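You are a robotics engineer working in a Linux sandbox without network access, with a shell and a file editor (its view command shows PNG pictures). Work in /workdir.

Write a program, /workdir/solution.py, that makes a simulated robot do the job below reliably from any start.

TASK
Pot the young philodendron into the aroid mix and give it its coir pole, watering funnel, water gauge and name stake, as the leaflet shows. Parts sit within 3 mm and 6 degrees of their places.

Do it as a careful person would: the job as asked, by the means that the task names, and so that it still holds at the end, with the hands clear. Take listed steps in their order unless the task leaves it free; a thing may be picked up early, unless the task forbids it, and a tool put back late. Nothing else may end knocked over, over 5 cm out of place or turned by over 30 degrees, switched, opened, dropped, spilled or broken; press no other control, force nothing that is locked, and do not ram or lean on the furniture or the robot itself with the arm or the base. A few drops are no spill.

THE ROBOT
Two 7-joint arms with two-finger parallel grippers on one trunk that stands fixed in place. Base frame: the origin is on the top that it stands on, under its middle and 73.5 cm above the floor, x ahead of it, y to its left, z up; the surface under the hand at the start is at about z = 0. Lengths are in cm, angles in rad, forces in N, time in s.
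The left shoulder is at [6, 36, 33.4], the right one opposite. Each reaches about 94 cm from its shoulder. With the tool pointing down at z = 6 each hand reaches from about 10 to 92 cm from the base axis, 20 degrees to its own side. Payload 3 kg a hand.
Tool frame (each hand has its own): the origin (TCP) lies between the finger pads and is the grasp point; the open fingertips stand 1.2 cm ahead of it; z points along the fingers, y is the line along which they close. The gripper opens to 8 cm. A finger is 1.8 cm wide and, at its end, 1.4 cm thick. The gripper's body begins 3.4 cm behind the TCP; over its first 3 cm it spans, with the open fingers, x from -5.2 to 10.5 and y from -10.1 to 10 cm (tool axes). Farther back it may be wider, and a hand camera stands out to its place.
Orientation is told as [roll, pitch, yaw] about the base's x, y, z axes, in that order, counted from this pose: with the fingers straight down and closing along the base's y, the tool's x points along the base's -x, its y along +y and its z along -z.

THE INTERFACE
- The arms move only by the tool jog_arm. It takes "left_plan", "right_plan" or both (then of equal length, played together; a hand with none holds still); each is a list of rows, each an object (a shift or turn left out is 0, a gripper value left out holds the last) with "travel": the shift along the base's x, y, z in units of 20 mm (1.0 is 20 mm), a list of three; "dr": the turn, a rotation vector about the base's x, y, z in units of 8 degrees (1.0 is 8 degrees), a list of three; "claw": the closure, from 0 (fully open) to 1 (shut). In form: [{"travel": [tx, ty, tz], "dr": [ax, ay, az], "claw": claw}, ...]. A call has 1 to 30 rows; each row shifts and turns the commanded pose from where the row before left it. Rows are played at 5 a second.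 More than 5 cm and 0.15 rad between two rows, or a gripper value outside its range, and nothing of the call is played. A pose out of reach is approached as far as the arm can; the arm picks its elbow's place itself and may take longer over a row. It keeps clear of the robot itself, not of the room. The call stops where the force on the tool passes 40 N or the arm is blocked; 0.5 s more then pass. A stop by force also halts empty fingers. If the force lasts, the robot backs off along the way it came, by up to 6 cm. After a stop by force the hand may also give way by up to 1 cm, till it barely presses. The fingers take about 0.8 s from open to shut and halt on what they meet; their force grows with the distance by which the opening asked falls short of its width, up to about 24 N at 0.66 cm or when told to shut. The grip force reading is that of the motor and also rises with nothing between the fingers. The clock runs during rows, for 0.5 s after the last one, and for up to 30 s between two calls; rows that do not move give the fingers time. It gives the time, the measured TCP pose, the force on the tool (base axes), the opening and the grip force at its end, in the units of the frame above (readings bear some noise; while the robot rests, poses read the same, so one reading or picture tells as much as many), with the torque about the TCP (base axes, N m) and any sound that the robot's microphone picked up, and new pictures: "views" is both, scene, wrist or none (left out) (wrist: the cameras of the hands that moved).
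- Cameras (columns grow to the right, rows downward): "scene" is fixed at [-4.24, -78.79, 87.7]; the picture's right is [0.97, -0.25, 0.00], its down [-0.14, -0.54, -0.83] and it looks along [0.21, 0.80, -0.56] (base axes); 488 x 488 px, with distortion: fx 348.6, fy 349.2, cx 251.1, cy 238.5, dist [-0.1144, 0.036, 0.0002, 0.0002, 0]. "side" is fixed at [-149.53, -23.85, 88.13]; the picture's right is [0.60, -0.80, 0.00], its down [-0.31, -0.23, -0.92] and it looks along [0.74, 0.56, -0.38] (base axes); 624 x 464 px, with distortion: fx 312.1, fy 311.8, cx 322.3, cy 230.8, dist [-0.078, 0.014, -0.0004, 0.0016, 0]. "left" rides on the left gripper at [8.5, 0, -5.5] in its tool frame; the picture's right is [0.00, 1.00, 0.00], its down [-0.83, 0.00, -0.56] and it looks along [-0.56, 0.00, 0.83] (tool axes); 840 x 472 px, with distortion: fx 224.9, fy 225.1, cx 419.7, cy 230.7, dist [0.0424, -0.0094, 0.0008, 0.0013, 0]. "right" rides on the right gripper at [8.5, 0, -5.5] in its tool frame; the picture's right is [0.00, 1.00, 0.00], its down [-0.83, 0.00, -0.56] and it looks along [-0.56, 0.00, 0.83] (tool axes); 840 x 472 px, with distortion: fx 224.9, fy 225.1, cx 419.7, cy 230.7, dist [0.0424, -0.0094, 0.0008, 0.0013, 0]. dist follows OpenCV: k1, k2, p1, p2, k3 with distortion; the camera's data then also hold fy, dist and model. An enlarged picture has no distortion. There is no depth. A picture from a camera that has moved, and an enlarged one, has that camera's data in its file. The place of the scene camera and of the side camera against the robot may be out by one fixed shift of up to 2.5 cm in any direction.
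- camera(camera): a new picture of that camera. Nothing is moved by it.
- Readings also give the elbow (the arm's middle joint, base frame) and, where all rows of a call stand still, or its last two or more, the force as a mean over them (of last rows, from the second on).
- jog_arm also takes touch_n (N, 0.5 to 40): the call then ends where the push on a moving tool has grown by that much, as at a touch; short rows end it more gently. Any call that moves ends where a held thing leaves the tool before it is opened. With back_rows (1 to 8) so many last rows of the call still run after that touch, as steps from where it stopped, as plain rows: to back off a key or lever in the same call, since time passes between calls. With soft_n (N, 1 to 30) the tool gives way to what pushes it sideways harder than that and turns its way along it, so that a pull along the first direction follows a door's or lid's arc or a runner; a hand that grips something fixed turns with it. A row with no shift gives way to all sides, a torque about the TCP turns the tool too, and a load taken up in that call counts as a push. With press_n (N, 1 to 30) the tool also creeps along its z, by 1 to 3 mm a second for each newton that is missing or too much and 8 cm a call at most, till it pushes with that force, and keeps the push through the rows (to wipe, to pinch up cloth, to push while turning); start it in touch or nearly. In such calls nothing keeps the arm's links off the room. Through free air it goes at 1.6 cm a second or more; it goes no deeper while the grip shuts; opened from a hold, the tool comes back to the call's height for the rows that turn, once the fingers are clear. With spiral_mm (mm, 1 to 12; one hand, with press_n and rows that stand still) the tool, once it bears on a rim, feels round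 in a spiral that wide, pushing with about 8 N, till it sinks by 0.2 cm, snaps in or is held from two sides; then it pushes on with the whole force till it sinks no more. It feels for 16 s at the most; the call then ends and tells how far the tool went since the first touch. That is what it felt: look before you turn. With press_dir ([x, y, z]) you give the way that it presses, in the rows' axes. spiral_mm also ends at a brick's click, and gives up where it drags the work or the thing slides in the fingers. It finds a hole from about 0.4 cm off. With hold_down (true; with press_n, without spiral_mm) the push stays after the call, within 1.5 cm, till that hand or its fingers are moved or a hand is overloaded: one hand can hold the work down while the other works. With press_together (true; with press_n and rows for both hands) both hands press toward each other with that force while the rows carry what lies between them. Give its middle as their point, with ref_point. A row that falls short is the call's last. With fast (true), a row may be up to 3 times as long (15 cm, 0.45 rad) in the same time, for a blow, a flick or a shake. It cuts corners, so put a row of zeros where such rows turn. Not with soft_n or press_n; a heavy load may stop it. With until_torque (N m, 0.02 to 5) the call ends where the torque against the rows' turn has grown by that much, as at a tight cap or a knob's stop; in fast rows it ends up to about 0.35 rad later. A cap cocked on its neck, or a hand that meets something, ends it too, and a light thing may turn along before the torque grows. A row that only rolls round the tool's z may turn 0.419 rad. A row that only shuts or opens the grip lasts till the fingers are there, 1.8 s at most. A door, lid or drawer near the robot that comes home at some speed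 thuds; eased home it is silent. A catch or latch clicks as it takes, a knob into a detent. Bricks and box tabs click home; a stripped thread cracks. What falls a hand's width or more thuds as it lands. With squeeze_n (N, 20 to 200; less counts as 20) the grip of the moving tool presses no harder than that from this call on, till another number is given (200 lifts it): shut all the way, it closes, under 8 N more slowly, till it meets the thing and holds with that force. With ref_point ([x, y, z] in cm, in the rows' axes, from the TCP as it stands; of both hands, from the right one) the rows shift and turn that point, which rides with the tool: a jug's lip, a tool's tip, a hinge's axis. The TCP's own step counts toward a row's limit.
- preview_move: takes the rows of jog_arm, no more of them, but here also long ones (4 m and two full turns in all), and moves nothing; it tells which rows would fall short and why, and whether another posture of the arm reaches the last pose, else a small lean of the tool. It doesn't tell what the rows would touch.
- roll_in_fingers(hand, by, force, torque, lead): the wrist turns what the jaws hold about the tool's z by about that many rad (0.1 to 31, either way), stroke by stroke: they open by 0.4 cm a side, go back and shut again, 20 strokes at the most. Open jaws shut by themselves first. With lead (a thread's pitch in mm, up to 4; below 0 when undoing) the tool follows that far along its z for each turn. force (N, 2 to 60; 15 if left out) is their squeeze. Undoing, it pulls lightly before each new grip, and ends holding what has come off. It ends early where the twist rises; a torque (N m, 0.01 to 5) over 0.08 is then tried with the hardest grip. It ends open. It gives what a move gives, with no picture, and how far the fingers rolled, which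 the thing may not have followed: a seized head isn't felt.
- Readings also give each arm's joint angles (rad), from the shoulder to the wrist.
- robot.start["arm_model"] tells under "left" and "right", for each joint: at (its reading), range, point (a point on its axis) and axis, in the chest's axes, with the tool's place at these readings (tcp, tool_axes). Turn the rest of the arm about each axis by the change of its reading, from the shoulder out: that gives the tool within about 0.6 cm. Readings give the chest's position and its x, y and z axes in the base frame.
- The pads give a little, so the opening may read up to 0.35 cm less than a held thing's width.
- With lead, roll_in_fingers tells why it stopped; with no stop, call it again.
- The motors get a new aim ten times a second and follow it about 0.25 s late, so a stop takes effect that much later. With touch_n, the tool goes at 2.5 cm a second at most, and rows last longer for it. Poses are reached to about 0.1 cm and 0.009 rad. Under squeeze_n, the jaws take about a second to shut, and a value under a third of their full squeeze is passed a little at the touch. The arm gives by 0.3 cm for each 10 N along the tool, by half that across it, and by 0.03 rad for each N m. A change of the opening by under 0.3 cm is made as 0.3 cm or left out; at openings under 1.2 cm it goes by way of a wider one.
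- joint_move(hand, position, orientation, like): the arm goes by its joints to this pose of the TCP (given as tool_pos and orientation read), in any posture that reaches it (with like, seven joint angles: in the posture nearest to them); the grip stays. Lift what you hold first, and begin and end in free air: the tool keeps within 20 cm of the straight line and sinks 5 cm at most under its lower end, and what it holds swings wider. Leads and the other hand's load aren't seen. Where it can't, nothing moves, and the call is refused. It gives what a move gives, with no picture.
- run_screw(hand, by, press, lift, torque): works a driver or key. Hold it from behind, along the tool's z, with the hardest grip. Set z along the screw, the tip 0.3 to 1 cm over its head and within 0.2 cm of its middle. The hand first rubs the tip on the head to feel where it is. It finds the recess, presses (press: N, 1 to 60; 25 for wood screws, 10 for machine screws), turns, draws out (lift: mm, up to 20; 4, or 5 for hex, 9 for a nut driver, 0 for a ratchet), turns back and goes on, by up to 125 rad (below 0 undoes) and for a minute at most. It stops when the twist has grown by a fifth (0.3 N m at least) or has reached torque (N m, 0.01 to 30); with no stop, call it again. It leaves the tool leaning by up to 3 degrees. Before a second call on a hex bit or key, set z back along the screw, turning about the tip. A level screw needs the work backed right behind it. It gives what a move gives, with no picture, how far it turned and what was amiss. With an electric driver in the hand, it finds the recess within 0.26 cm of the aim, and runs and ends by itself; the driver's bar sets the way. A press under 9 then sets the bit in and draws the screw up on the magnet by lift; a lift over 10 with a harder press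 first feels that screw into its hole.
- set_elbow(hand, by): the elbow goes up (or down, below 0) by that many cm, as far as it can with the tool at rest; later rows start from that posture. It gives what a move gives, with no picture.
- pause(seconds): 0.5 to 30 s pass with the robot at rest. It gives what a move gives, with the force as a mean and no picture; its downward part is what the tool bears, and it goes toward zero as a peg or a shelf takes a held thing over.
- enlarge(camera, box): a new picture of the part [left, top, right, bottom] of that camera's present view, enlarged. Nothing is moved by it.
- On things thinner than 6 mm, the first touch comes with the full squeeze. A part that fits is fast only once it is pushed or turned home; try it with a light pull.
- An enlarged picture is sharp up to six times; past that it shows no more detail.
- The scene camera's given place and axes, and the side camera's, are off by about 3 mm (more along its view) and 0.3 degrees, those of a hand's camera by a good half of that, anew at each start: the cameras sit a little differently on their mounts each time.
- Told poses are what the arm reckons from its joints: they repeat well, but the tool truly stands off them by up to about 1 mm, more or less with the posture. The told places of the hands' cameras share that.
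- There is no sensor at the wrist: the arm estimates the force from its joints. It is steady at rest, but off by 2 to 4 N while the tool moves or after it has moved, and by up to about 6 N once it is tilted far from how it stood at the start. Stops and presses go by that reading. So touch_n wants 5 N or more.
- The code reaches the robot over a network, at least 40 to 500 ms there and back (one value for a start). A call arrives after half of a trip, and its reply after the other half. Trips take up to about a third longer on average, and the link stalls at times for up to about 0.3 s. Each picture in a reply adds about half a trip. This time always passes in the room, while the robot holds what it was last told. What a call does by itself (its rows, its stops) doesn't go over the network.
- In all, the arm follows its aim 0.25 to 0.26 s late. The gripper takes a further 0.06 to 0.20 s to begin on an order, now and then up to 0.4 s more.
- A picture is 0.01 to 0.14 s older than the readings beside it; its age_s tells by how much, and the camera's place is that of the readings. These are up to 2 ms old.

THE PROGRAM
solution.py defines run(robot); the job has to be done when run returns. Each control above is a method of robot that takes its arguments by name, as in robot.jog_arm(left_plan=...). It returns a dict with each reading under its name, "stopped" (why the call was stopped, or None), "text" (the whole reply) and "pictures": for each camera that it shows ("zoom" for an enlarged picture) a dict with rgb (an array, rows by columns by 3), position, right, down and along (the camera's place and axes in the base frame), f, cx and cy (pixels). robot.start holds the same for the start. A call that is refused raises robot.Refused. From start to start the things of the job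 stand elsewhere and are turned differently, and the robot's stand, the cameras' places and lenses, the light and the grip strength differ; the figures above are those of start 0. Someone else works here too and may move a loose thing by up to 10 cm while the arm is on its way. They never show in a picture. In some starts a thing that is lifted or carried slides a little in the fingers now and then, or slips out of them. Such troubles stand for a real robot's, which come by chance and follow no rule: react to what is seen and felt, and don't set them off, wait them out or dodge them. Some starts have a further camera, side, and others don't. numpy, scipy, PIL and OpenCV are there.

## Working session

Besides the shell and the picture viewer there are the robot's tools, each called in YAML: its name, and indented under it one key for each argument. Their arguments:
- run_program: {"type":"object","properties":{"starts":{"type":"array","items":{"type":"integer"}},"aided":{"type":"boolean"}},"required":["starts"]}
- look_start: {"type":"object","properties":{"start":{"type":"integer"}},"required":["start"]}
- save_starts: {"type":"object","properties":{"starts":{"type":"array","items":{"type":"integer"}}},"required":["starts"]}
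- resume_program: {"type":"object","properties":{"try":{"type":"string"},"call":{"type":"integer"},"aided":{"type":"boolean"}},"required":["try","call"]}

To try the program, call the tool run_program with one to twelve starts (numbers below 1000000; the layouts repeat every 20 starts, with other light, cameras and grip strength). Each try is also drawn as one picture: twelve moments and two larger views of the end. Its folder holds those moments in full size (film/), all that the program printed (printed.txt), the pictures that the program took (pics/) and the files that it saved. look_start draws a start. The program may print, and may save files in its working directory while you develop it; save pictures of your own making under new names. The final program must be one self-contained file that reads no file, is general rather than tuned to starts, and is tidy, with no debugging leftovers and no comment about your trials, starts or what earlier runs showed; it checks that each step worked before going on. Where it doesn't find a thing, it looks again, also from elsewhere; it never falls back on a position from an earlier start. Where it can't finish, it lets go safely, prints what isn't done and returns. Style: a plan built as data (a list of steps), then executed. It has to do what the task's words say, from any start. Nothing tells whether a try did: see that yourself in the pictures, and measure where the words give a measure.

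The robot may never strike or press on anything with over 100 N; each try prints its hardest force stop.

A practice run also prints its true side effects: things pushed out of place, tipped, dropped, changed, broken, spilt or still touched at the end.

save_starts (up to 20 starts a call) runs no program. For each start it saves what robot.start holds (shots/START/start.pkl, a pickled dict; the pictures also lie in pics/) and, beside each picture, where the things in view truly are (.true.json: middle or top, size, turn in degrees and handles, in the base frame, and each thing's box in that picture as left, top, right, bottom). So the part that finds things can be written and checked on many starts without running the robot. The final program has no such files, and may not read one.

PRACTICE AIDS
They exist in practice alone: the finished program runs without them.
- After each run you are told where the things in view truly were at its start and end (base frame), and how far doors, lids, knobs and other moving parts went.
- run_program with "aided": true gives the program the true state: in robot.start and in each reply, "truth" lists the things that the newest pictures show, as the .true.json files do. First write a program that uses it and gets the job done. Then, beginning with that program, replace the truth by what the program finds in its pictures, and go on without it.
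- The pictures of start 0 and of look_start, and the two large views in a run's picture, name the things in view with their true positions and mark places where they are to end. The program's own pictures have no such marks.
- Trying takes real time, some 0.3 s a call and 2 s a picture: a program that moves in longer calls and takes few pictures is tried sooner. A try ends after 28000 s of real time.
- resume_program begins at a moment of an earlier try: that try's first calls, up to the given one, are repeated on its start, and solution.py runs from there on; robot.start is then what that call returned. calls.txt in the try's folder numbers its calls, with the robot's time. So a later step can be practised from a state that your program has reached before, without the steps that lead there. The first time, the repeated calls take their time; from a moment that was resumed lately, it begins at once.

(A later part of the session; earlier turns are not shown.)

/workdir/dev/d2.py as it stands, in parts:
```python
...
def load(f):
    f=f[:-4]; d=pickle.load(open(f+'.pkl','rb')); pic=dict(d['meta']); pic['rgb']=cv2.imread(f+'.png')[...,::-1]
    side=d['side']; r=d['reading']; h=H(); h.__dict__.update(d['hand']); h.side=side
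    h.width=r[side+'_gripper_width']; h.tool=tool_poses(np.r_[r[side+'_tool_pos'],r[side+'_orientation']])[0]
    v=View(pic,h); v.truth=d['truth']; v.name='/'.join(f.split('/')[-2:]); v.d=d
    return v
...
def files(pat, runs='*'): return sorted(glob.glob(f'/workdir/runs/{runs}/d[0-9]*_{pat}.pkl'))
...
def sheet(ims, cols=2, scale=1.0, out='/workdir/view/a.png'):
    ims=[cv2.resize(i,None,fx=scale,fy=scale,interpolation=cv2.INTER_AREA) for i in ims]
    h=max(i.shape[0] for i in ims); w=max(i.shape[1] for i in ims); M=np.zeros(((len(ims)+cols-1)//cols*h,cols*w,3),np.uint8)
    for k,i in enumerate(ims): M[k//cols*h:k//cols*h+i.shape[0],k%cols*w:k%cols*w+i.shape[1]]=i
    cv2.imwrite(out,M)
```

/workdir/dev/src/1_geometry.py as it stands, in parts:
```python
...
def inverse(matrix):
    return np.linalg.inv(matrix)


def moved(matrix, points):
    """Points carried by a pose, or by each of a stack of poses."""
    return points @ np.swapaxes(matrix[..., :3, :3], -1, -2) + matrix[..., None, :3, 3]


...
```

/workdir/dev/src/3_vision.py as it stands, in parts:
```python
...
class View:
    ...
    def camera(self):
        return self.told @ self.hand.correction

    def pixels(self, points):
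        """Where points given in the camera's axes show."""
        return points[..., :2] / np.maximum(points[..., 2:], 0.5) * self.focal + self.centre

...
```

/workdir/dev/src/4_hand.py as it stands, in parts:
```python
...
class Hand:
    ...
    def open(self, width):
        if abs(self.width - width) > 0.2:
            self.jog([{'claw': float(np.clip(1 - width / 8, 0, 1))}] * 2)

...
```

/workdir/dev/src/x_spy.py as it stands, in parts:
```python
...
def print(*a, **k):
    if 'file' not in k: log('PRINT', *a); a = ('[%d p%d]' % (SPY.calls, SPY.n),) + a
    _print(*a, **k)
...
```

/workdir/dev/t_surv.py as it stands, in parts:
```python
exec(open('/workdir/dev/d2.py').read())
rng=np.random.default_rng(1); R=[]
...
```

```bash
cd /workdir && for s in 0 8 9; do echo == $s; grep -E "PRINT|GRASP|HELD" runs/020_start$s/log.txt | cut -c1-200 | head -50; done
```

```text
== 0
[16 p3] GRASP 0.4s left philodendron (0, array([37.86, 20.2 , 14.59]), array([ 0., 10., 88.]), array([30.32,  3.23, 20.19]), array([  -0.,   10., -168.]))
[38 p8] HELD err [-0.06  0.   -0.04] tilt 0.9/1 yaw -90.7/-91.0
[54 p10] GRASP 3.1s left gauge (0, array([48.51, 39.64,  7.29]), array([ 0., 20.,  0.]), array([36.64, -1.27, 13.16]), array([-0., 20.,  0.]))
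[75 p15] HELD err [ 0.05 -0.05  0.03] tilt 0.1/1
[90 p17] GRASP 0.2s left stake (0, array([42.96, 33.8 ,  7.49]), array([ 0., 50., 90.]), array([36.15,  8.44, 12.76]), array([-0., 50., 90.]))
[111 p22] HELD err [ 0.15 -0.27  0.17] tilt 1.5/3 yaw -90.2/-90.0
[151 p24] HELD err [ 0.1  -0.34  0.17] tilt 0.2/4 yaw -90.6/-91.0
[192 p26] HELD err [ 0.09 -0.64  0.23] tilt 4.1/6 yaw -90.2/-91.0
[233 p28] HELD err [ 0.07 -0.79  0.06] tilt 0.4/12 yaw -90.7/-91.0
[267 p28] PRINT name stake: it does not go home
[275 p30] HELD err [ 0.1  -0.78  0.09] tilt 0.0/12 yaw -89.5/-90.0
[315 p32] HELD err [ 0.14 -0.74  0.1 ] tilt 0.2/13 yaw -89.5/-89.0
[355 p34] HELD err [ 0.08 -0.8   0.07] tilt 0.4/12 yaw -89.6/-89.0
[395 p36] HELD err [ 0.09 -0.76  0.07] tilt 0.2/12 yaw -89.8/-90.0
[510 p48] GRASP 0.0s left stake None
[510 p48] GRASP 0.0s right stake None
[510 p48] PRINT name stake: no hand can take it there
[528 p51] GRASP 0.0s left stake None
[528 p51] GRASP 0.0s right stake None
[528 p51] PRINT name stake: no hand can take it there
[534 p52] GRASP 0.0s left stake None
[534 p52] GRASP 0.0s right stake None
[534 p52] PRINT name stake: no hand can take it there
[580 p59] GRASP 0.0s left stake None
[580 p59] GRASP 0.0s right stake None
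[580 p59] PRINT name stake: no hand can take it there
[631 p67] PRINT Stopped: no name stake was found.
[636 p67] PRINT Not fitted: name stake, first pole section, second pole section, third pole section, funnel.
[636 p67] PRINT t 1086.9 cpu 83
== 8
[16 p3] GRASP 0.4s left philodendron (0, array([45.99, 13.32, 14.59]), array([ 0., 10., 58.]), array([30.27, -6.75, 20.19]), array([  -0.,   10., -168.]))
[38 p8] HELD err [-0.09  0.1  -0.06] tilt 0.2/0 yaw -90.8/-90.0
[54 p10] GRASP 3.3s left gauge (0, array([40.59, 29.64,  7.29]), array([-0., 20., 90.]), array([ 36.43, -11.27,  13.08]), array([ 0., 20., -0.]))
[75 p15] HELD err [0.02 0.05 0.02] tilt 0.2/0
[90 p17] GRASP 0.3s left stake (0, array([42.9 , 23.75,  7.49]), array([ 0., 45., 90.]), array([36.09, -1.51, 12.65]), array([ 0., 45., 90.]))
[111 p22] HELD err [-0.01 -0.1  -0.05] tilt 0.3/1 yaw -90.2/-90.0
[131 p25] GRASP 2.3s right pole (0, array([ 48.59, -10.58,   6.79]), array([ -0.,  -0., 135.]), array([38.28, -6.54, 15.79]), array([  0.,  -0., 195.]))
[131 p25] GRASP 2.2s left pole (0, array([48.5 , -2.28,  6.79]), array([  -0.,    0., -135.]), array([38.28, -6.54, 15.79]), array([   0.,   -0., -165.]))
[131 p25] GRASP 2.9s right pole (0, array([ 35.38, -37.3 ,   6.79]), array([-0., 20., 15.]), array([38.28, -6.54, 15.79]), array([-0., 20., 15.]))
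[148 p28] PRINT first pole section: the left hand was stopped: stopped in row 6 (left hand): the held thing left the tool; the commanded pose is now the measured one
[152 p29] HELD err [-0.04 -0.    1.98] tilt 1.3/0
[163 p30] HELD err [-0.02  0.04  0.02] tilt 0.7/0
[178 p31] GRASP 2.1s left pole (0, array([48.49, -2.33,  6.79]), array([  -0.,    0., -135.]), array([38.28, -6.54, 15.79]), array([   0.,   -0., -165.]))
[178 p31] GRASP 2.6s right pole (0, array([ 35.34, -37.35,   6.79]), array([ 0., 20., 15.]), array([38.28, -6.54, 15.79]), array([-0., 20., 15.]))
[194 p34] PRINT first pole section: the right hand was stopped: stopped in row 6 (right hand): the held thing left the tool; the commanded pose is now the measured one
[204 p35] GRASP 1.9s right pole (0, array([ 48.55, -10.51,   6.79]), array([ -0.,  15., -30.]), array([38.28, -6.54, 15.79]), array([-0., 15., 30.]))
[204 p35] GRASP 1.9s left pole (0, array([48.49, -2.13,  6.79]), array([   0.,   -0., -135.]), array([38.28, -6.54, 15.79]), array([   0.,   -0., -165.]))
[225 p40] HELD err [ 0.02  0.   -0.11] tilt 0.2/0
[242 p42] GRASP 2.1s right pole (0, array([ 48.59, -10.56,   6.79]), array([ 0., 20., 15.]), array([38.25, -6.47, 22.79]), array([ 0., 20., 15.]))
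[263 p47] HELD err [0.05 0.05 0.03] tilt 0.1/0
[278 p49] GRASP 2.8s right pole (0, array([ 36.  , -30.04,   6.79]), array([-0., 15., -0.]), array([38.34, -6.49, 29.81]), array([ 0., 15.,  0.]))
[299 p54] HELD err [ 0.02  0.01 -0.06] tilt 0.2/0
[314 p56] GRASP 2.9s right funnel (0, array([ 48.11, -38.46,   2.74]), array([0., 5., 0.]), array([38.34, -6.47, 32.78]), array([0., 5., 0.]))
[334 p61] HELD err [-0.04  0.03 -0.06] tilt 0.0/0
[437 p76] PRINT Stopped: no pole section was found.
[442 p76] PRINT Not fitted: first pole section, second pole section.
[442 p76] PRINT t 837.1 cpu 84
== 9
[15 p3] GRASP 0.6s left philodendron (0, array([37.55, 20.44, 14.59]), array([  0.,  10., -61.]), array([25.31,  3.23, 20.19]), array([  -0.,   10., -168.]))
[36 p8] HELD err [ 0.01  0.03 -0.06] tilt 0.5/0 yaw -90.3/-89.0
[52 p10] GRASP 3.0s left gauge (0, array([34.15, 31.87,  7.29]), array([ 0., 20., 15.]), array([31.6 , -1.26, 13.1 ]), array([ 0., 20., -0.]))
[68 p13] PRINT water gauge: the left hand was stopped: stopped in row 7 (left hand): the held thing left the tool; the commanded pose is now the measured one
[76 p14] GRASP 1.0s left gauge None
[76 p14] GRASP 1.0s right gauge (1, array([26.4 , 22.62,  2.6 ]), array([  0.,  50., 197.]), array([30.89, 21.79,  7.1 ]), array([  0., -45., 195.]))
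[82 p14] PRINT water gauge: the right hand was stopped: it fell short of its goal
[92 p15] GRASP 0.8s left gauge None
[92 p15] GRASP 0.9s right gauge (1, array([26.8 , 22.59,  2.75]), array([  0.,  52., 194.]), array([30.95, 21.81,  7.04]), array([  0., -50., 195.]))
[98 p15] PRINT water gauge: the right hand was stopped: it fell short of its goal
[108 p16] GRASP 0.9s left gauge None
[108 p16] GRASP 0.8s right gauge (1, array([26.3 , 22.5 ,  2.89]), array([  0.,  55., 196.]), array([30.95, 21.81,  7.04]), array([  0., -50., 195.]))
[113 p16] PRINT water gauge: the right hand was stopped: it fell short of its goal
[123 p17] GRASP 0.9s left gauge None
[123 p17] GRASP 0.8s right gauge (1, array([26.57, 22.63,  2.48]), array([ -0.,  47., 196.]), array([30.95, 21.81,  7.04]), array([  0., -50., 195.]))
[129 p17] PRINT water gauge: the right hand was stopped: it fell short of its goal
[139 p18] GRASP 1.0s left gauge None
[139 p18] GRASP 1.0s right gauge (1, array([26.43, 22.57,  2.49]), array([  0.,  48., 196.]), array([30.89, 21.79,  7.1 ]), array([  0., -45., 195.]))
[145 p18] PRINT water gauge: the right hand was stopped: it fell short of its goal
[155 p19] GRASP 0.9s left gauge None
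[155 p19] GRASP 0.9s right gauge (1, array([26.73, 22.57,  2.65]), array([  0.,  49., 195.]), array([30.95, 21.81,  7.04]), array([  0., -50., 195.]))
[159 p19] PRINT water gauge: the right hand was stopped: it fell short of its goal
[169 p20] GRASP 0.8s left gauge None
[169 p20] GRASP 0.8s right gauge None
[169 p20] GRASP 0.8s left gauge None
[169 p20] GRASP 0.8s right gauge None
[169 p20] GRASP 0.8s left gauge None
[169 p20] GRASP 0.7s right gauge None
[169 p20] GRASP 0.7s left gauge None
[169 p20] GRASP 0.8s right gauge None
[169 p20] GRASP 0.8s left gauge None
[169 p20] GRASP 0.8s right gauge None
[169 p20] GRASP 0.8s left gauge None
[169 p20] GRASP 0.7s right gauge None
[169 p20] GRASP 0.8s left gauge None
[169 p20] GRASP 0.8s right gauge None
[169 p20] GRASP 0.7s left gauge None
[169 p20] GRASP 0.7s right gauge None
[169 p20] GRASP 0.8s left gauge None
[169 p20] GRASP 0.7s right gauge None
[169 p20] GRASP 0.8s left gauge None
[169 p20] GRASP 0.7s right gauge None
[169 p20] GRASP 0.7s left gauge None
[169 p20] GRASP 0.8s right gauge None
[169 p20] GRASP 0.7s left gauge None
[169 p20] GRASP 0.7s right gauge None
[169 p20] GRASP 0.8s left gauge None
[169 p20] GRASP 0.8s right gauge None
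[169 p20] GRASP 0.8s left gauge None
[169 p20] GRASP 0.8s right gauge None
```

```bash
cd /workdir && awk -F'[][ ]' '$2>=92 && $2<=112' runs/020_start0/log.txt | cut -c1-200; echo; awk -F'[][ ]' '$2>=140 && $2<=204' runs/020_start8/log.txt | grep -v confirm | cut -c1-200; echo; awk -F'[][ ]' '$2>=60 && $2<=70' runs/020_start9/log.txt | cut -c1-200; tail -30 runs/020_start9/printed.txt; ls runs/020_start9
```

```text
[92 p17] jog l 8 [42.9  38.46 11.34] [-0.4 50.3 90. ] w 7.99 F [0.2, -1.8, -1.3] 
[93 p17] jog l 2 [42.89 38.47 11.34] [-0.4 50.2 90. ] w 2.41 F [0.2, -2.1, -1.2] 
[95 p18]     confirm name stake 0.07 [42.92 33.53  1.3 ] tilt 0
[95 p18]     confirm name stake 0.30 [43.32 33.46  1.29] tilt 0
[95 p18] SIGHT stake True [43.32 33.46  1.29] err [ 0.22 -0.04 -0.06] tilt 0.0/2 yaw -89.9/-90.0 misfit 0.79
[96 p18] jog l 6 [43.34 36.01  9.41] [ 0.4 50.1 90.1] w 2.41 F [0.1, -1.0, -1.1] 
[98 p19]     confirm name stake 0.37 [43.32 33.45  1.3 ] tilt 0
[98 p19]     confirm name stake 0.37 [43.32 33.45  1.3 ] tilt 0
[98 p19] SIGHT stake True [43.32 33.45  1.3 ] err [ 0.22 -0.05 -0.05] tilt 0.0/2 yaw -89.4/-90.0 misfit 0.81
[99 p19] jog l 5 [43.29 33.75  7.49] [ 0.2 49.6 90.9] w 2.41 F [0.6, -2.1, -0.4] 
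[101 p20]     confirm name stake 0.39 [43.31 33.45  1.3 ] tilt 0
[101 p20]     confirm name stake 0.39 [43.31 33.45  1.3 ] tilt 0
[101 p20] SIGHT stake True [43.31 33.45  1.3 ] err [ 0.21 -0.05 -0.05] tilt 0.0/2 yaw -89.6/-90.0 misfit 0.78
[102 p20] jog l 1 [43.34 33.73  7.47] [-0.3 50.2 90. ] w 2.41 F [-0.1, -1.6, -0.8] 
[103 p20] jog l 4 [43.17 33.74  7.48] [ 0.6 50.2 90.7] w 0.41 F [-5.5, -1.0, 0.0] 
[104 p20] jog l 6 [43.33 33.72 11.  ] [ 0.  50.2 90.2] w 0.33 F [0.5, -2.5, -1.9] 
[105 p20] jog l 7 [43.35 33.79 20.36] [ 0.  50.1 90.2] w 0.33 F [-0.2, -1.2, -0.8] 
[106 p20] jog l 14 [36.2   8.28 20.36] [-0.6 50.2 89.7] w 0.33 F [-0.1, -1.2, -0.4] 
[107 p20] jog l 1 [36.16  8.46 18.89] [ 0.2 50.1 89.9] w 0.33 F [-0.3, -0.9, -0.9] 
[109 p21]     confirm planter 0.31 [35.06  3.39  0.99] tilt 0
[109 p21]     confirm planter 0.31 [35.06  3.39  0.99] tilt 0
[109 p21] SIGHT planter True [35.06  3.39  0.99] err [ 0.06 -0.11  0.09] tilt 0.0/0 yaw -90.3/-90.0 
[111 p22]     held fit 0.63 foot [-1.32  0.    1.44] swing 1.6 before err [ 0.16 -0.11  2.11] tilt 0.3/3 yaw -90.2/-90.0
[111 p22] HELD err [ 0.15 -0.27  0.17] tilt 1.5/3 yaw -90.2/-90.0
[112 p22] jog l 4 [36.24  8.43 20.86] [-0.4 48.8 89.5] w 0.33 F [-0.6, -1.0, -1.1] 

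[140 p26] jog l 5 [48.45 -2.16  9.8 ] [   0.1   -0.1 -135. ] w 6.78 F [-1.3, -1.3, 1.3] 
[142 p27] SIGHT pole True [48.47 -2.08  0.87] err [-0.03  0.02 -0.03] tilt 0.0/0 
[143 p27] jog l 6 [48.43 -2.07  6.77] [  -0.3    0.3 -135. ] w 6.78 F [-1.7, -0.6, 0.5] 
[145 p28] SIGHT pole True [48.48 -2.09  0.84] err [-0.02  0.01 -0.06] tilt 0.0/0 
[146 p28] jog l 1 [48.51 -2.06  6.69] [   0.1   -0.1 -135. ] w 6.78 F [-0.5, -1.5, 0.3] 
[147 p28] jog l 4 [48.51 -2.05  6.68] [   0.1   -0.1 -135. ] w 4.12 F [-0.5, -1.4, 0.4] 
[148 p28] jog l 6 [48.49 -2.07 10.2 ] [   0.1   -0.1 -135. ] w 3.14 F [-1.0, -2.2, 0.7] stopped in row 6 (left hand): the held thing left the tool; the commanded p
[148 p28] PRINT first pole section: the left hand was stopped: stopped in row 6 (left hand): the held thing left the tool; the commanded pose is now the measured one
[150 p28] jog l 1 [48.53 -2.12 10.21] [   0.2   -0.1 -135. ] w 1.29 F [-2.8, -1.8, 6.2] 
[152 p29]     held fit 0.47 foot [0.05 0.   1.48] swing 1.3 before err [-0.    0.05  3.46] tilt 0.1/0
[152 p29] HELD err [-0.04 -0.    1.98] tilt 1.3/0
[153 p29] jog l 4 [48.63 -1.92 11.  ] [  -0.2   -1.1 -135. ] w 1.29 F [-1.5, -1.5, 1.4] 
[154 p29] jog l 5 [48.61 -2.1   9.37] [   0.3   -1.6 -135.2] w 1.31 F [-4.2, 1.5, 14.2] 
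[156 p29] jog l 1 [48.61 -2.09  9.12] [   0.3   -1.5 -135.2] w 1.35 F [-3.8, -2.5, 20.1] 
[157 p29] jog l 10 [48.5  -2.02  9.11] [   0.2   -1.6 -135. ] w 1.35 F [-1.7, -1.8, 1.7] stopped in row 4 (left hand): the force on the tool changed by as much as w
[158 p29] jog l 11 [48.52 -1.86  9.12] [   0.2   -1.5 -135. ] w 1.35 F [-3.3, -1.8, 1.0] stopped in row 5 (left hand): the force on the tool changed by as much as w
[158 p29] LOWER pole gap 0.95 [-0.08  0.11]
[159 p29] jog l 7 [48.5  -1.84 12.33] [   0.1   -1.5 -135. ] w 1.35 F [-0.7, -1.5, 0.8] 
[160 p29] jog l 1 [48.6  -1.96 12.31] [   0.1   -1.5 -135. ] w 1.35 F [-0.9, -1.7, 0.7] 
[161 p29] jog l 1 [48.62 -1.93 11.31] [   0.1   -1.5 -135. ] w 1.35 F [-1.0, -2.9, 1.6] 
[163 p30]     held fit 0.52 foot [-0.02  0.    0.89] swing 0.6 before err [-0.02  0.05  0.91] tilt 0.1/0
[163 p30] HELD err [-0.02  0.04  0.02] tilt 0.7/0
[164 p30] jog l 1 [48.58 -1.99 12.24] [   0.2   -0.8 -134.5] w 1.35 F [-0.9, -2.0, 2.5] 
[165 p30] jog l 5 [48.6  -2.03  9.71] [   0.2   -0.8 -135. ] w 1.35 F [-2.5, -2.5, 1.4] 
[167 p30] jog l 1 [48.59 -1.96  9.62] [   0.1   -0.8 -135. ] w 1.35 F [-2.2, -1.3, 1.2] 
[168 p30] jog l 10 [48.63 -2.02  9.14] [   0.    -1.  -135.1] w 1.35 F [-0.5, -2.4, 2.1] stopped in row 8 (left hand): the force on the tool changed by as much as w
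[168 p30] LOWER pole gap 0.08 [ 0.06 -0.02]
[169 p30] jog l 2 [48.56 -1.97  9.12] [  -0.2   -0.7 -135. ] w 5.57 F [-1.1, -2.0, 1.0] 
[170 p30] jog l 8 [48.64 -1.98 15.16] [  -0.2   -0.7 -135. ] w 5.57 F [-1.8, -1.4, -0.2] 
[172 p30] jog l 10 [48.6  -1.94 38.01] [  -0.2   -0.7 -135. ] w 5.57 F [-0.3, -1.2, 0.9] 
[173 p30] jog l 24 [38.07 56.03 37.95] [-0.2 -0.3 -0.3] w 5.57 F [-1.6, -1.9, 0.4] 
[174 p30] jog l 1 [38.1  56.03 38.03] [0.5 0.2 0. ] w 5.57 F [-0.6, -2.6, 0.6] 
[175 p30] jog r 8 [ 34.82 -39.56  38.02] [ 0.  34.1  0. ] w 8.0 F [0.8, -0.7, 0.3] 
[176 p30] jog r 5 [ 34.89 -39.56  29.97] [ 0.1 34.2 -0.1] w 8.0 F [0.5, -1.0, -0.1] 
[178 p31] stock 3.2s 
[178 p31] GRASP 2.1s left pole (0, array([48.49, -2.33,  6.79]), array([  -0.,    0., -135.]), array([38.28, -6.54, 15.79]), array([   0.,   -0., -165.]))
[178 p31] GRASP 2.6s right pole (0, array([ 35.34, -37.35,   6.79]), array([ 0., 20., 15.]), array([38.28, -6.54, 15.79]), array([-0., 20., 15.]))
[179 p31] jog r 7 [ 37.28 -36.79  30.  ] [-0.3 20.5 15. ] w 8.0 F [-0.1, -0.2, 0.7] 
[180 p31] jog r 8 [ 37.34 -36.8   12.47] [ 0.  19.9 15. ] w 8.0 F [0.3, -0.4, -0.2] 
[181 p31] jog r 2 [ 37.34 -36.8   12.42] [ 0.  19.9 15. ] w 6.8 F [0.4, -0.5, -0.4] 
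[183 p32] SIGHT pole True [ 35.45 -37.32   0.9 ] err [ 0.05 -0.02 -0.  ] tilt 0.0/0 
[184 p32] jog r 5 [ 36.5  -37.05   9.59] [ 0.1 19.9 15. ] w 6.8 F [1.7, 1.3, -0.3] 
[186 p33] SIGHT pole True [ 35.45 -37.29   0.89] err [ 0.05  0.01 -0.01] tilt 0.0/0 
[187 p33] jog r 6 [ 35.44 -37.23   6.77] [ 0.  19.9 15. ] w 6.8 F [0.2, -0.5, 0.5] 
[189 p34] SIGHT pole True [ 35.38 -37.33   0.86] err [-0.02 -0.03 -0.04] tilt 0.0/0 
[190 p34] jog r 1 [ 35.44 -37.35   6.77] [ 0.1 19.9 15.1] w 6.8 F [0.3, -0.4, 0.3] 
[191 p34] jog r 4 [ 35.44 -37.35   6.77] [ 0.1 19.9 15.1] w 4.14 F [0.2, -0.4, 0.5] 
[192 p34] jog r 6 [ 35.4  -37.39  10.31] [ 0.1 19.9 15.1] w 4.14 F [0.9, -0.5, -0.4] 
[193 p34] jog r 9 [ 35.4  -37.32  23.98] [ 0.1 19.9 15.1] w 4.14 F [1.0, 0.3, -0.3] 
[194 p34] jog r 17 [ 36.31 -27.15  24.  ] [-0.1 20.  15. ] w 2.64 F [0.4, -0.4, 0.6] stopped in row 6 (right hand): the held thing left the tool; the commanded 
[194 p34]    >> heard: thud
[194 p34] PRINT first pole section: the right hand was stopped: stopped in row 6 (right hand): the held thing left the tool; the commanded pose is now the measured one
[197 p34] jog r 7 [ 36.26 -27.1   38.02] [ 0.  19.8 15. ] w 0.0 F [0.2, -0.2, -0.3] 
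[198 p34] jog r 12 [ 38.   -56.13  37.95] [0.2 0.3 0. ] w 0.0 F [0.1, -0.6, -0.1] 
[199 p34] jog r 1 [ 38.09 -55.92  38.07] [-0.5 -0.2  0. ] w 0.0 F [0.2, -0.1, 0.0] 
[200 p34] jog l 19 [56.85  5.4  38.  ] [ 0.2 34.2 -0.1] w 5.57 F [-0.5, -3.1, 0.8] 
[201 p34] jog l 1 [56.88  5.45 38.  ] [-0.5 34.2  0.1] w 5.57 F [0.0, -2.7, 0.3] 
[202 p34] jog l 2 [56.92  5.46 38.04] [-0.5 34.3  0.1] w 7.96 F [0.0, -2.8, 0.4] 
[204 p35] stock 2.3s 
[204 p35] GRASP 1.9s right pole (0, array([ 48.55, -10.51,   6.79]), array([ -0.,  15., -30.]), array([38.28, -6.54, 15.79]), array([-0., 15., 30.]))
[204 p35] GRASP 1.9s left pole (0, array([48.49, -2.13,  6.79]), array([   0.,   -0., -135.]), array([38.28, -6.54, 15.79]), array([   0.,   -0., -165.]))

[60 p12]     confirm water gauge 0.57 [34.23 31.91  0.87] tilt 0
[60 p12]     confirm water gauge 0.57 [34.23 31.91  0.87] tilt 0
[60 p12] SIGHT gauge True [34.23 31.91  0.87] err [ 0.03  0.01 -0.03] tilt 0.0/0 
[61 p12] jog l 5 [34.22 31.87  7.26] [ 0.3 20.1 14.7] w 4.0 F [-0.7, -0.4, 0.5] 
[63 p13]     confirm water gauge 0.61 [34.23 31.88  0.86] tilt 0
[63 p13]     confirm water gauge 0.61 [34.23 31.88  0.86] tilt 0
[63 p13] SIGHT gauge True [34.23 31.88  0.86] err [ 0.03 -0.02 -0.04] tilt 0.0/0 
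[64 p13] jog l 1 [34.23 31.88  7.27] [-0.4 19.8 15. ] w 4.0 F [-0.9, 0.3, 1.5] 
[65 p13] jog l 4 [34.22 31.88  7.26] [-0.4 19.8 15. ] w 1.54 F [-0.9, 0.3, 1.5] 
[66 p13] jog l 6 [34.27 31.88 10.77] [-0.4 19.8 15. ] w 1.54 F [-1.1, 0.1, -1.1] 
[67 p13] jog l 8 [34.29 31.91 22.13] [-0.4 19.8 15. ] w 1.54 F [-0.9, -0.8, -0.5] 
[68 p13] jog l 18 [33.37 21.07 22.04] [ 0.  19.9 10.4] w 0.0 F [-1.5, 0.8, -0.2] stopped in row 7 (left hand): the held thing left the tool; the commanded p
[68 p13]    >> heard: thud
[68 p13] PRINT water gauge: the left hand was stopped: stopped in row 7 (left hand): the held thing left the tool; the commanded pose is now the measured one
[68 p13] water gauge: the left hand was stopped: stopped in row 7 (left hand): the held thing left the tool; the commanded pose is now the measured one
[82 p14] water gauge: the right hand was stopped: it fell short of its goal
[98 p15] water gauge: the right hand was stopped: it fell short of its goal
[113 p16] water gauge: the right hand was stopped: it fell short of its goal
[129 p17] water gauge: the right hand was stopped: it fell short of its goal
[145 p18] water gauge: the right hand was stopped: it fell short of its goal
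[159 p19] water gauge: the right hand was stopped: it fell short of its goal
[169 p20] water gauge: no hand can take it there
[171 p20] Stopped: the water gauge could not be fitted.
[175 p20] Not fitted: water gauge, name stake, first pole section, second pole section, third pole section, funnel.
[175 p20] t 445.3 cpu 75
calls.txt
d001_pads_left.pkl
d001_pads_left.png
d002_survey_left.pkl
d002_survey_left.png
d003_survey_left.pkl
d003_survey_left.png
d004_sight_philodendron.pkl
d004_sight_philodendron.png
d005_sight_philodendron.pkl
d005_sight_philodendron.png
d006_sight_philodendron.pkl
d006_sight_philodendron.png
d007_base_planter.pkl
d007_base_planter.png
d008_held_philodendron.pkl
d008_held_philodendron.png
d009_sight_philodendron.pkl
d009_sight_philodendron.png
d010_survey_left.pkl
d010_survey_left.png
d011_sight_gauge.pkl
d011_sight_gauge.png
d012_sight_gauge.pkl
d012_sight_gauge.png
d013_sight_gauge.pkl
d013_sight_gauge.png
d014_survey_left.pkl
d014_survey_left.png
d015_survey_left.pkl
d015_survey_left.png
d016_survey_left.pkl
d016_survey_left.png
d017_survey_left.pkl
d017_survey_left.png
d018_survey_left.pkl
d018_survey_left.png
d019_survey_left.pkl
d019_survey_left.png
d020_survey_left.pkl
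d020_survey_left.png
film
film.png
log.txt
pics
printed.txt
solution.py
```

```bash
cd /workdir && ls runs/020_start0/*.png | sed 's/.*\///' | tr '\n' ' '; cat dev/mont.py; cd runs/020_start0; python ../../dev/mont.py /workdir/view/a.png 2 d029*.png d030*.png d037*.png d048*.png
```

```text
d001_pads_left.png d002_survey_left.png d003_survey_left.png d004_sight_philodendron.png d005_sight_philodendron.png d006_sight_philodendron.png d007_base_planter.png d008_held_philodendron.png d009_sight_philodendron.png d010_survey_left.png d011_sight_gauge.png d012_sight_gauge.png d013_sight_gauge.png d014_base_planter.png d015_held_gauge.png d016_sight_gauge.png d017_survey_left.png d018_sight_stake.png d019_sight_stake.png d020_sight_stake.png d021_base_planter.png d022_held_stake.png d023_base_planter.png d024_held_stake.png d025_base_planter.png d026_held_stake.png d027_base_planter.png d028_held_stake.png d029_base_holder.png d030_held_stake.png d031_base_holder.png d032_held_stake.png d033_base_holder.png d034_held_stake.png d035_base_holder.png d036_held_stake.png d037_survey_left.png d038_pads_right.png d039_survey_right.png d040_survey_left.png d041_survey_right.png d042_survey_left.png d043_survey_right.png d044_survey_left.png d045_survey_right.png d046_survey_left.png d047_survey_right.png d048_survey_left.png d049_survey_left.png d050_survey_right.png d051_survey_left.png d052_survey_left.png d053_survey_left.png d054_survey_right.png d055_survey_left.png d056_survey_right.png d057_survey_left.png d058_survey_right.png d059_survey_left.png d060_survey_left.png d061_survey_right.png d062_survey_left.png d063_survey_right.png d064_survey_left.png d065_survey_right.png d066_survey_left.png d067_survey_right.png film.png import sys,cv2,numpy as np
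# usage: mont.py out cols [scale=..] files...
out=sys.argv[1]; cols=int(sys.argv[2]); fs=sys.argv[3:]; sc=1.0
if fs[0].startswith('scale='): sc=float(fs[0][6:]); fs=fs[1:]
ims=[cv2.imread(f) for f in fs]
ims=[cv2.resize(i,None,fx=sc,fy=sc,interpolation=cv2.INTER_AREA if sc<1 else cv2.INTER_CUBIC) for i in ims]
h=max(i.shape[0] for i in ims); w=max(i.shape[1] for i in ims)
rows=(len(ims)+cols-1)//cols
M=np.zeros((rows*h,cols*w,3),np.uint8)
for k,(i,f) in enumerate(zip(ims,fs)):
    M[k//cols*h:k//cols*h+i.shape[0],k%cols*w:k%cols*w+i.shape[1]]=i
    cv2.putText(M,'/'.join(f.split('/')[-2:])[-40:],(k%cols*w+3,k//cols*h+13),0,0.45,(0,255,255),1)
cv2.imwrite(out,M)
```

View /workdir/view/a.png

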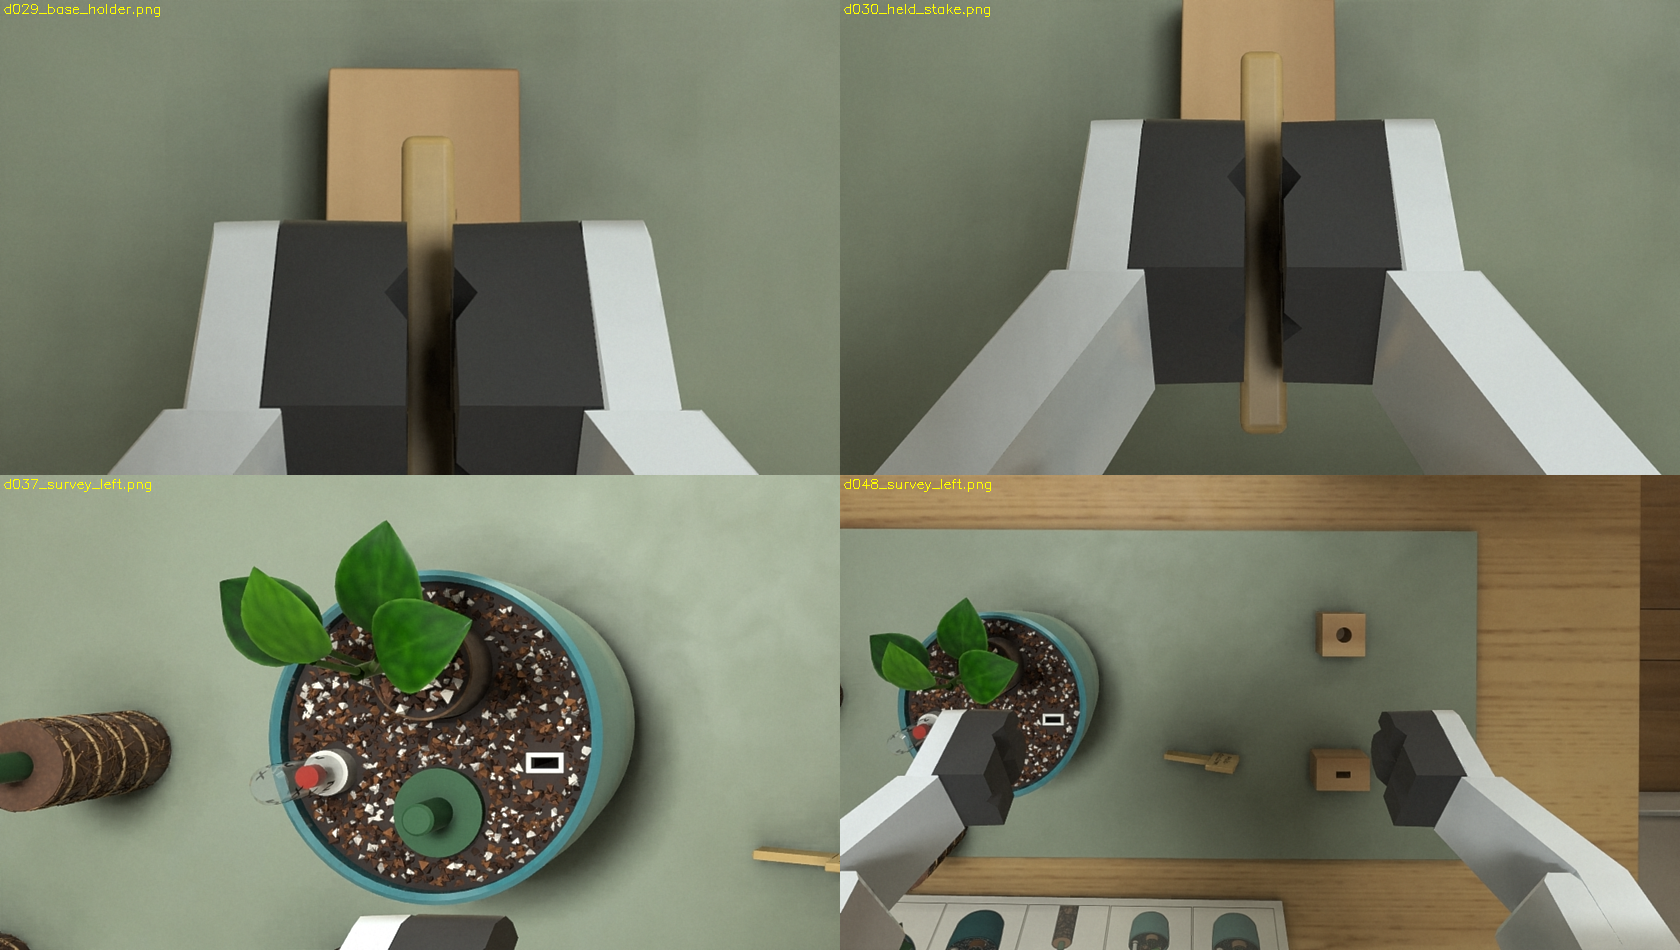

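```bash
cd /workdir && cat > dev/t_tmp.py <<'E'
exec(open('/workdir/dev/d2.py').read())
ims=[]
for f in files('survey_left','020_start0')[4:]:
    v=load(f); T=[t for t in v.truth if 'stake' in t['name']]
    if not T: continue
    c=np.array(T[0]['centre']); px=v.pixels(moved(inverse(v.camera),c[None]))[0].astype(int)
    if (px<0).any() or px[0]>839 or px[1]>471: continue
    im=cv2.getRectSubPix(v.rgb[...,::-1].astype(np.uint8).copy(),(120,80),tuple(map(float,px)))
    im=cv2.resize(im,None,fx=3.3,fy=3.3,interpolation=cv2.INTER_CUBIC); cv2.putText(im,str((v.camera[:3,3]-c).round()),(3,14),0,0.5,(0,255,255),1)
    ims.append(im); print(v.name,T[0]['centre'],T[0]['tilt'],T[0]['yaw'])
sheet(ims[:12],4)
E
python dev/t_tmp.py
```

```text
020_start0/d037_survey_left [42.0, 20.1, 2.4] 75 -92.0
020_start0/d040_survey_left [42.0, 20.1, 2.4] 75 -92.0
020_start0/d042_survey_left [42.0, 20.1, 2.4] 75 -92.0
020_start0/d044_survey_left [42.0, 20.1, 2.4] 75 -92.0
020_start0/d046_survey_left [42.0, 20.1, 2.4] 75 -92.0
020_start0/d048_survey_left [42.0, 20.1, 2.4] 75 -92.0
020_start0/d049_survey_left [42.0, 20.1, 2.4] 75 -92.0
020_start0/d051_survey_left [42.0, 20.1, 2.4] 75 -92.0
020_start0/d052_survey_left [42.0, 20.1, 2.4] 75 -92.0
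020_start0/d053_survey_left [42.0, 20.1, 2.4] 75 -92.0
020_start0/d055_survey_left [42.0, 20.1, 2.4] 75 -92.0
020_start0/d057_survey_left [42.0, 20.1, 2.4] 75 -92.0
020_start0/d059_survey_left [42.0, 20.1, 2.4] 75 -92.0
020_start0/d060_survey_left [42.0, 20.1, 2.4] 75 -92.0
020_start0/d062_survey_left [42.0, 20.1, 2.4] 75 -92.0
020_start0/d064_survey_left [42.0, 20.1, 2.4] 75 -92.0
020_start0/d066_survey_left [42.0, 20.1, 2.4] 75 -92.0
```

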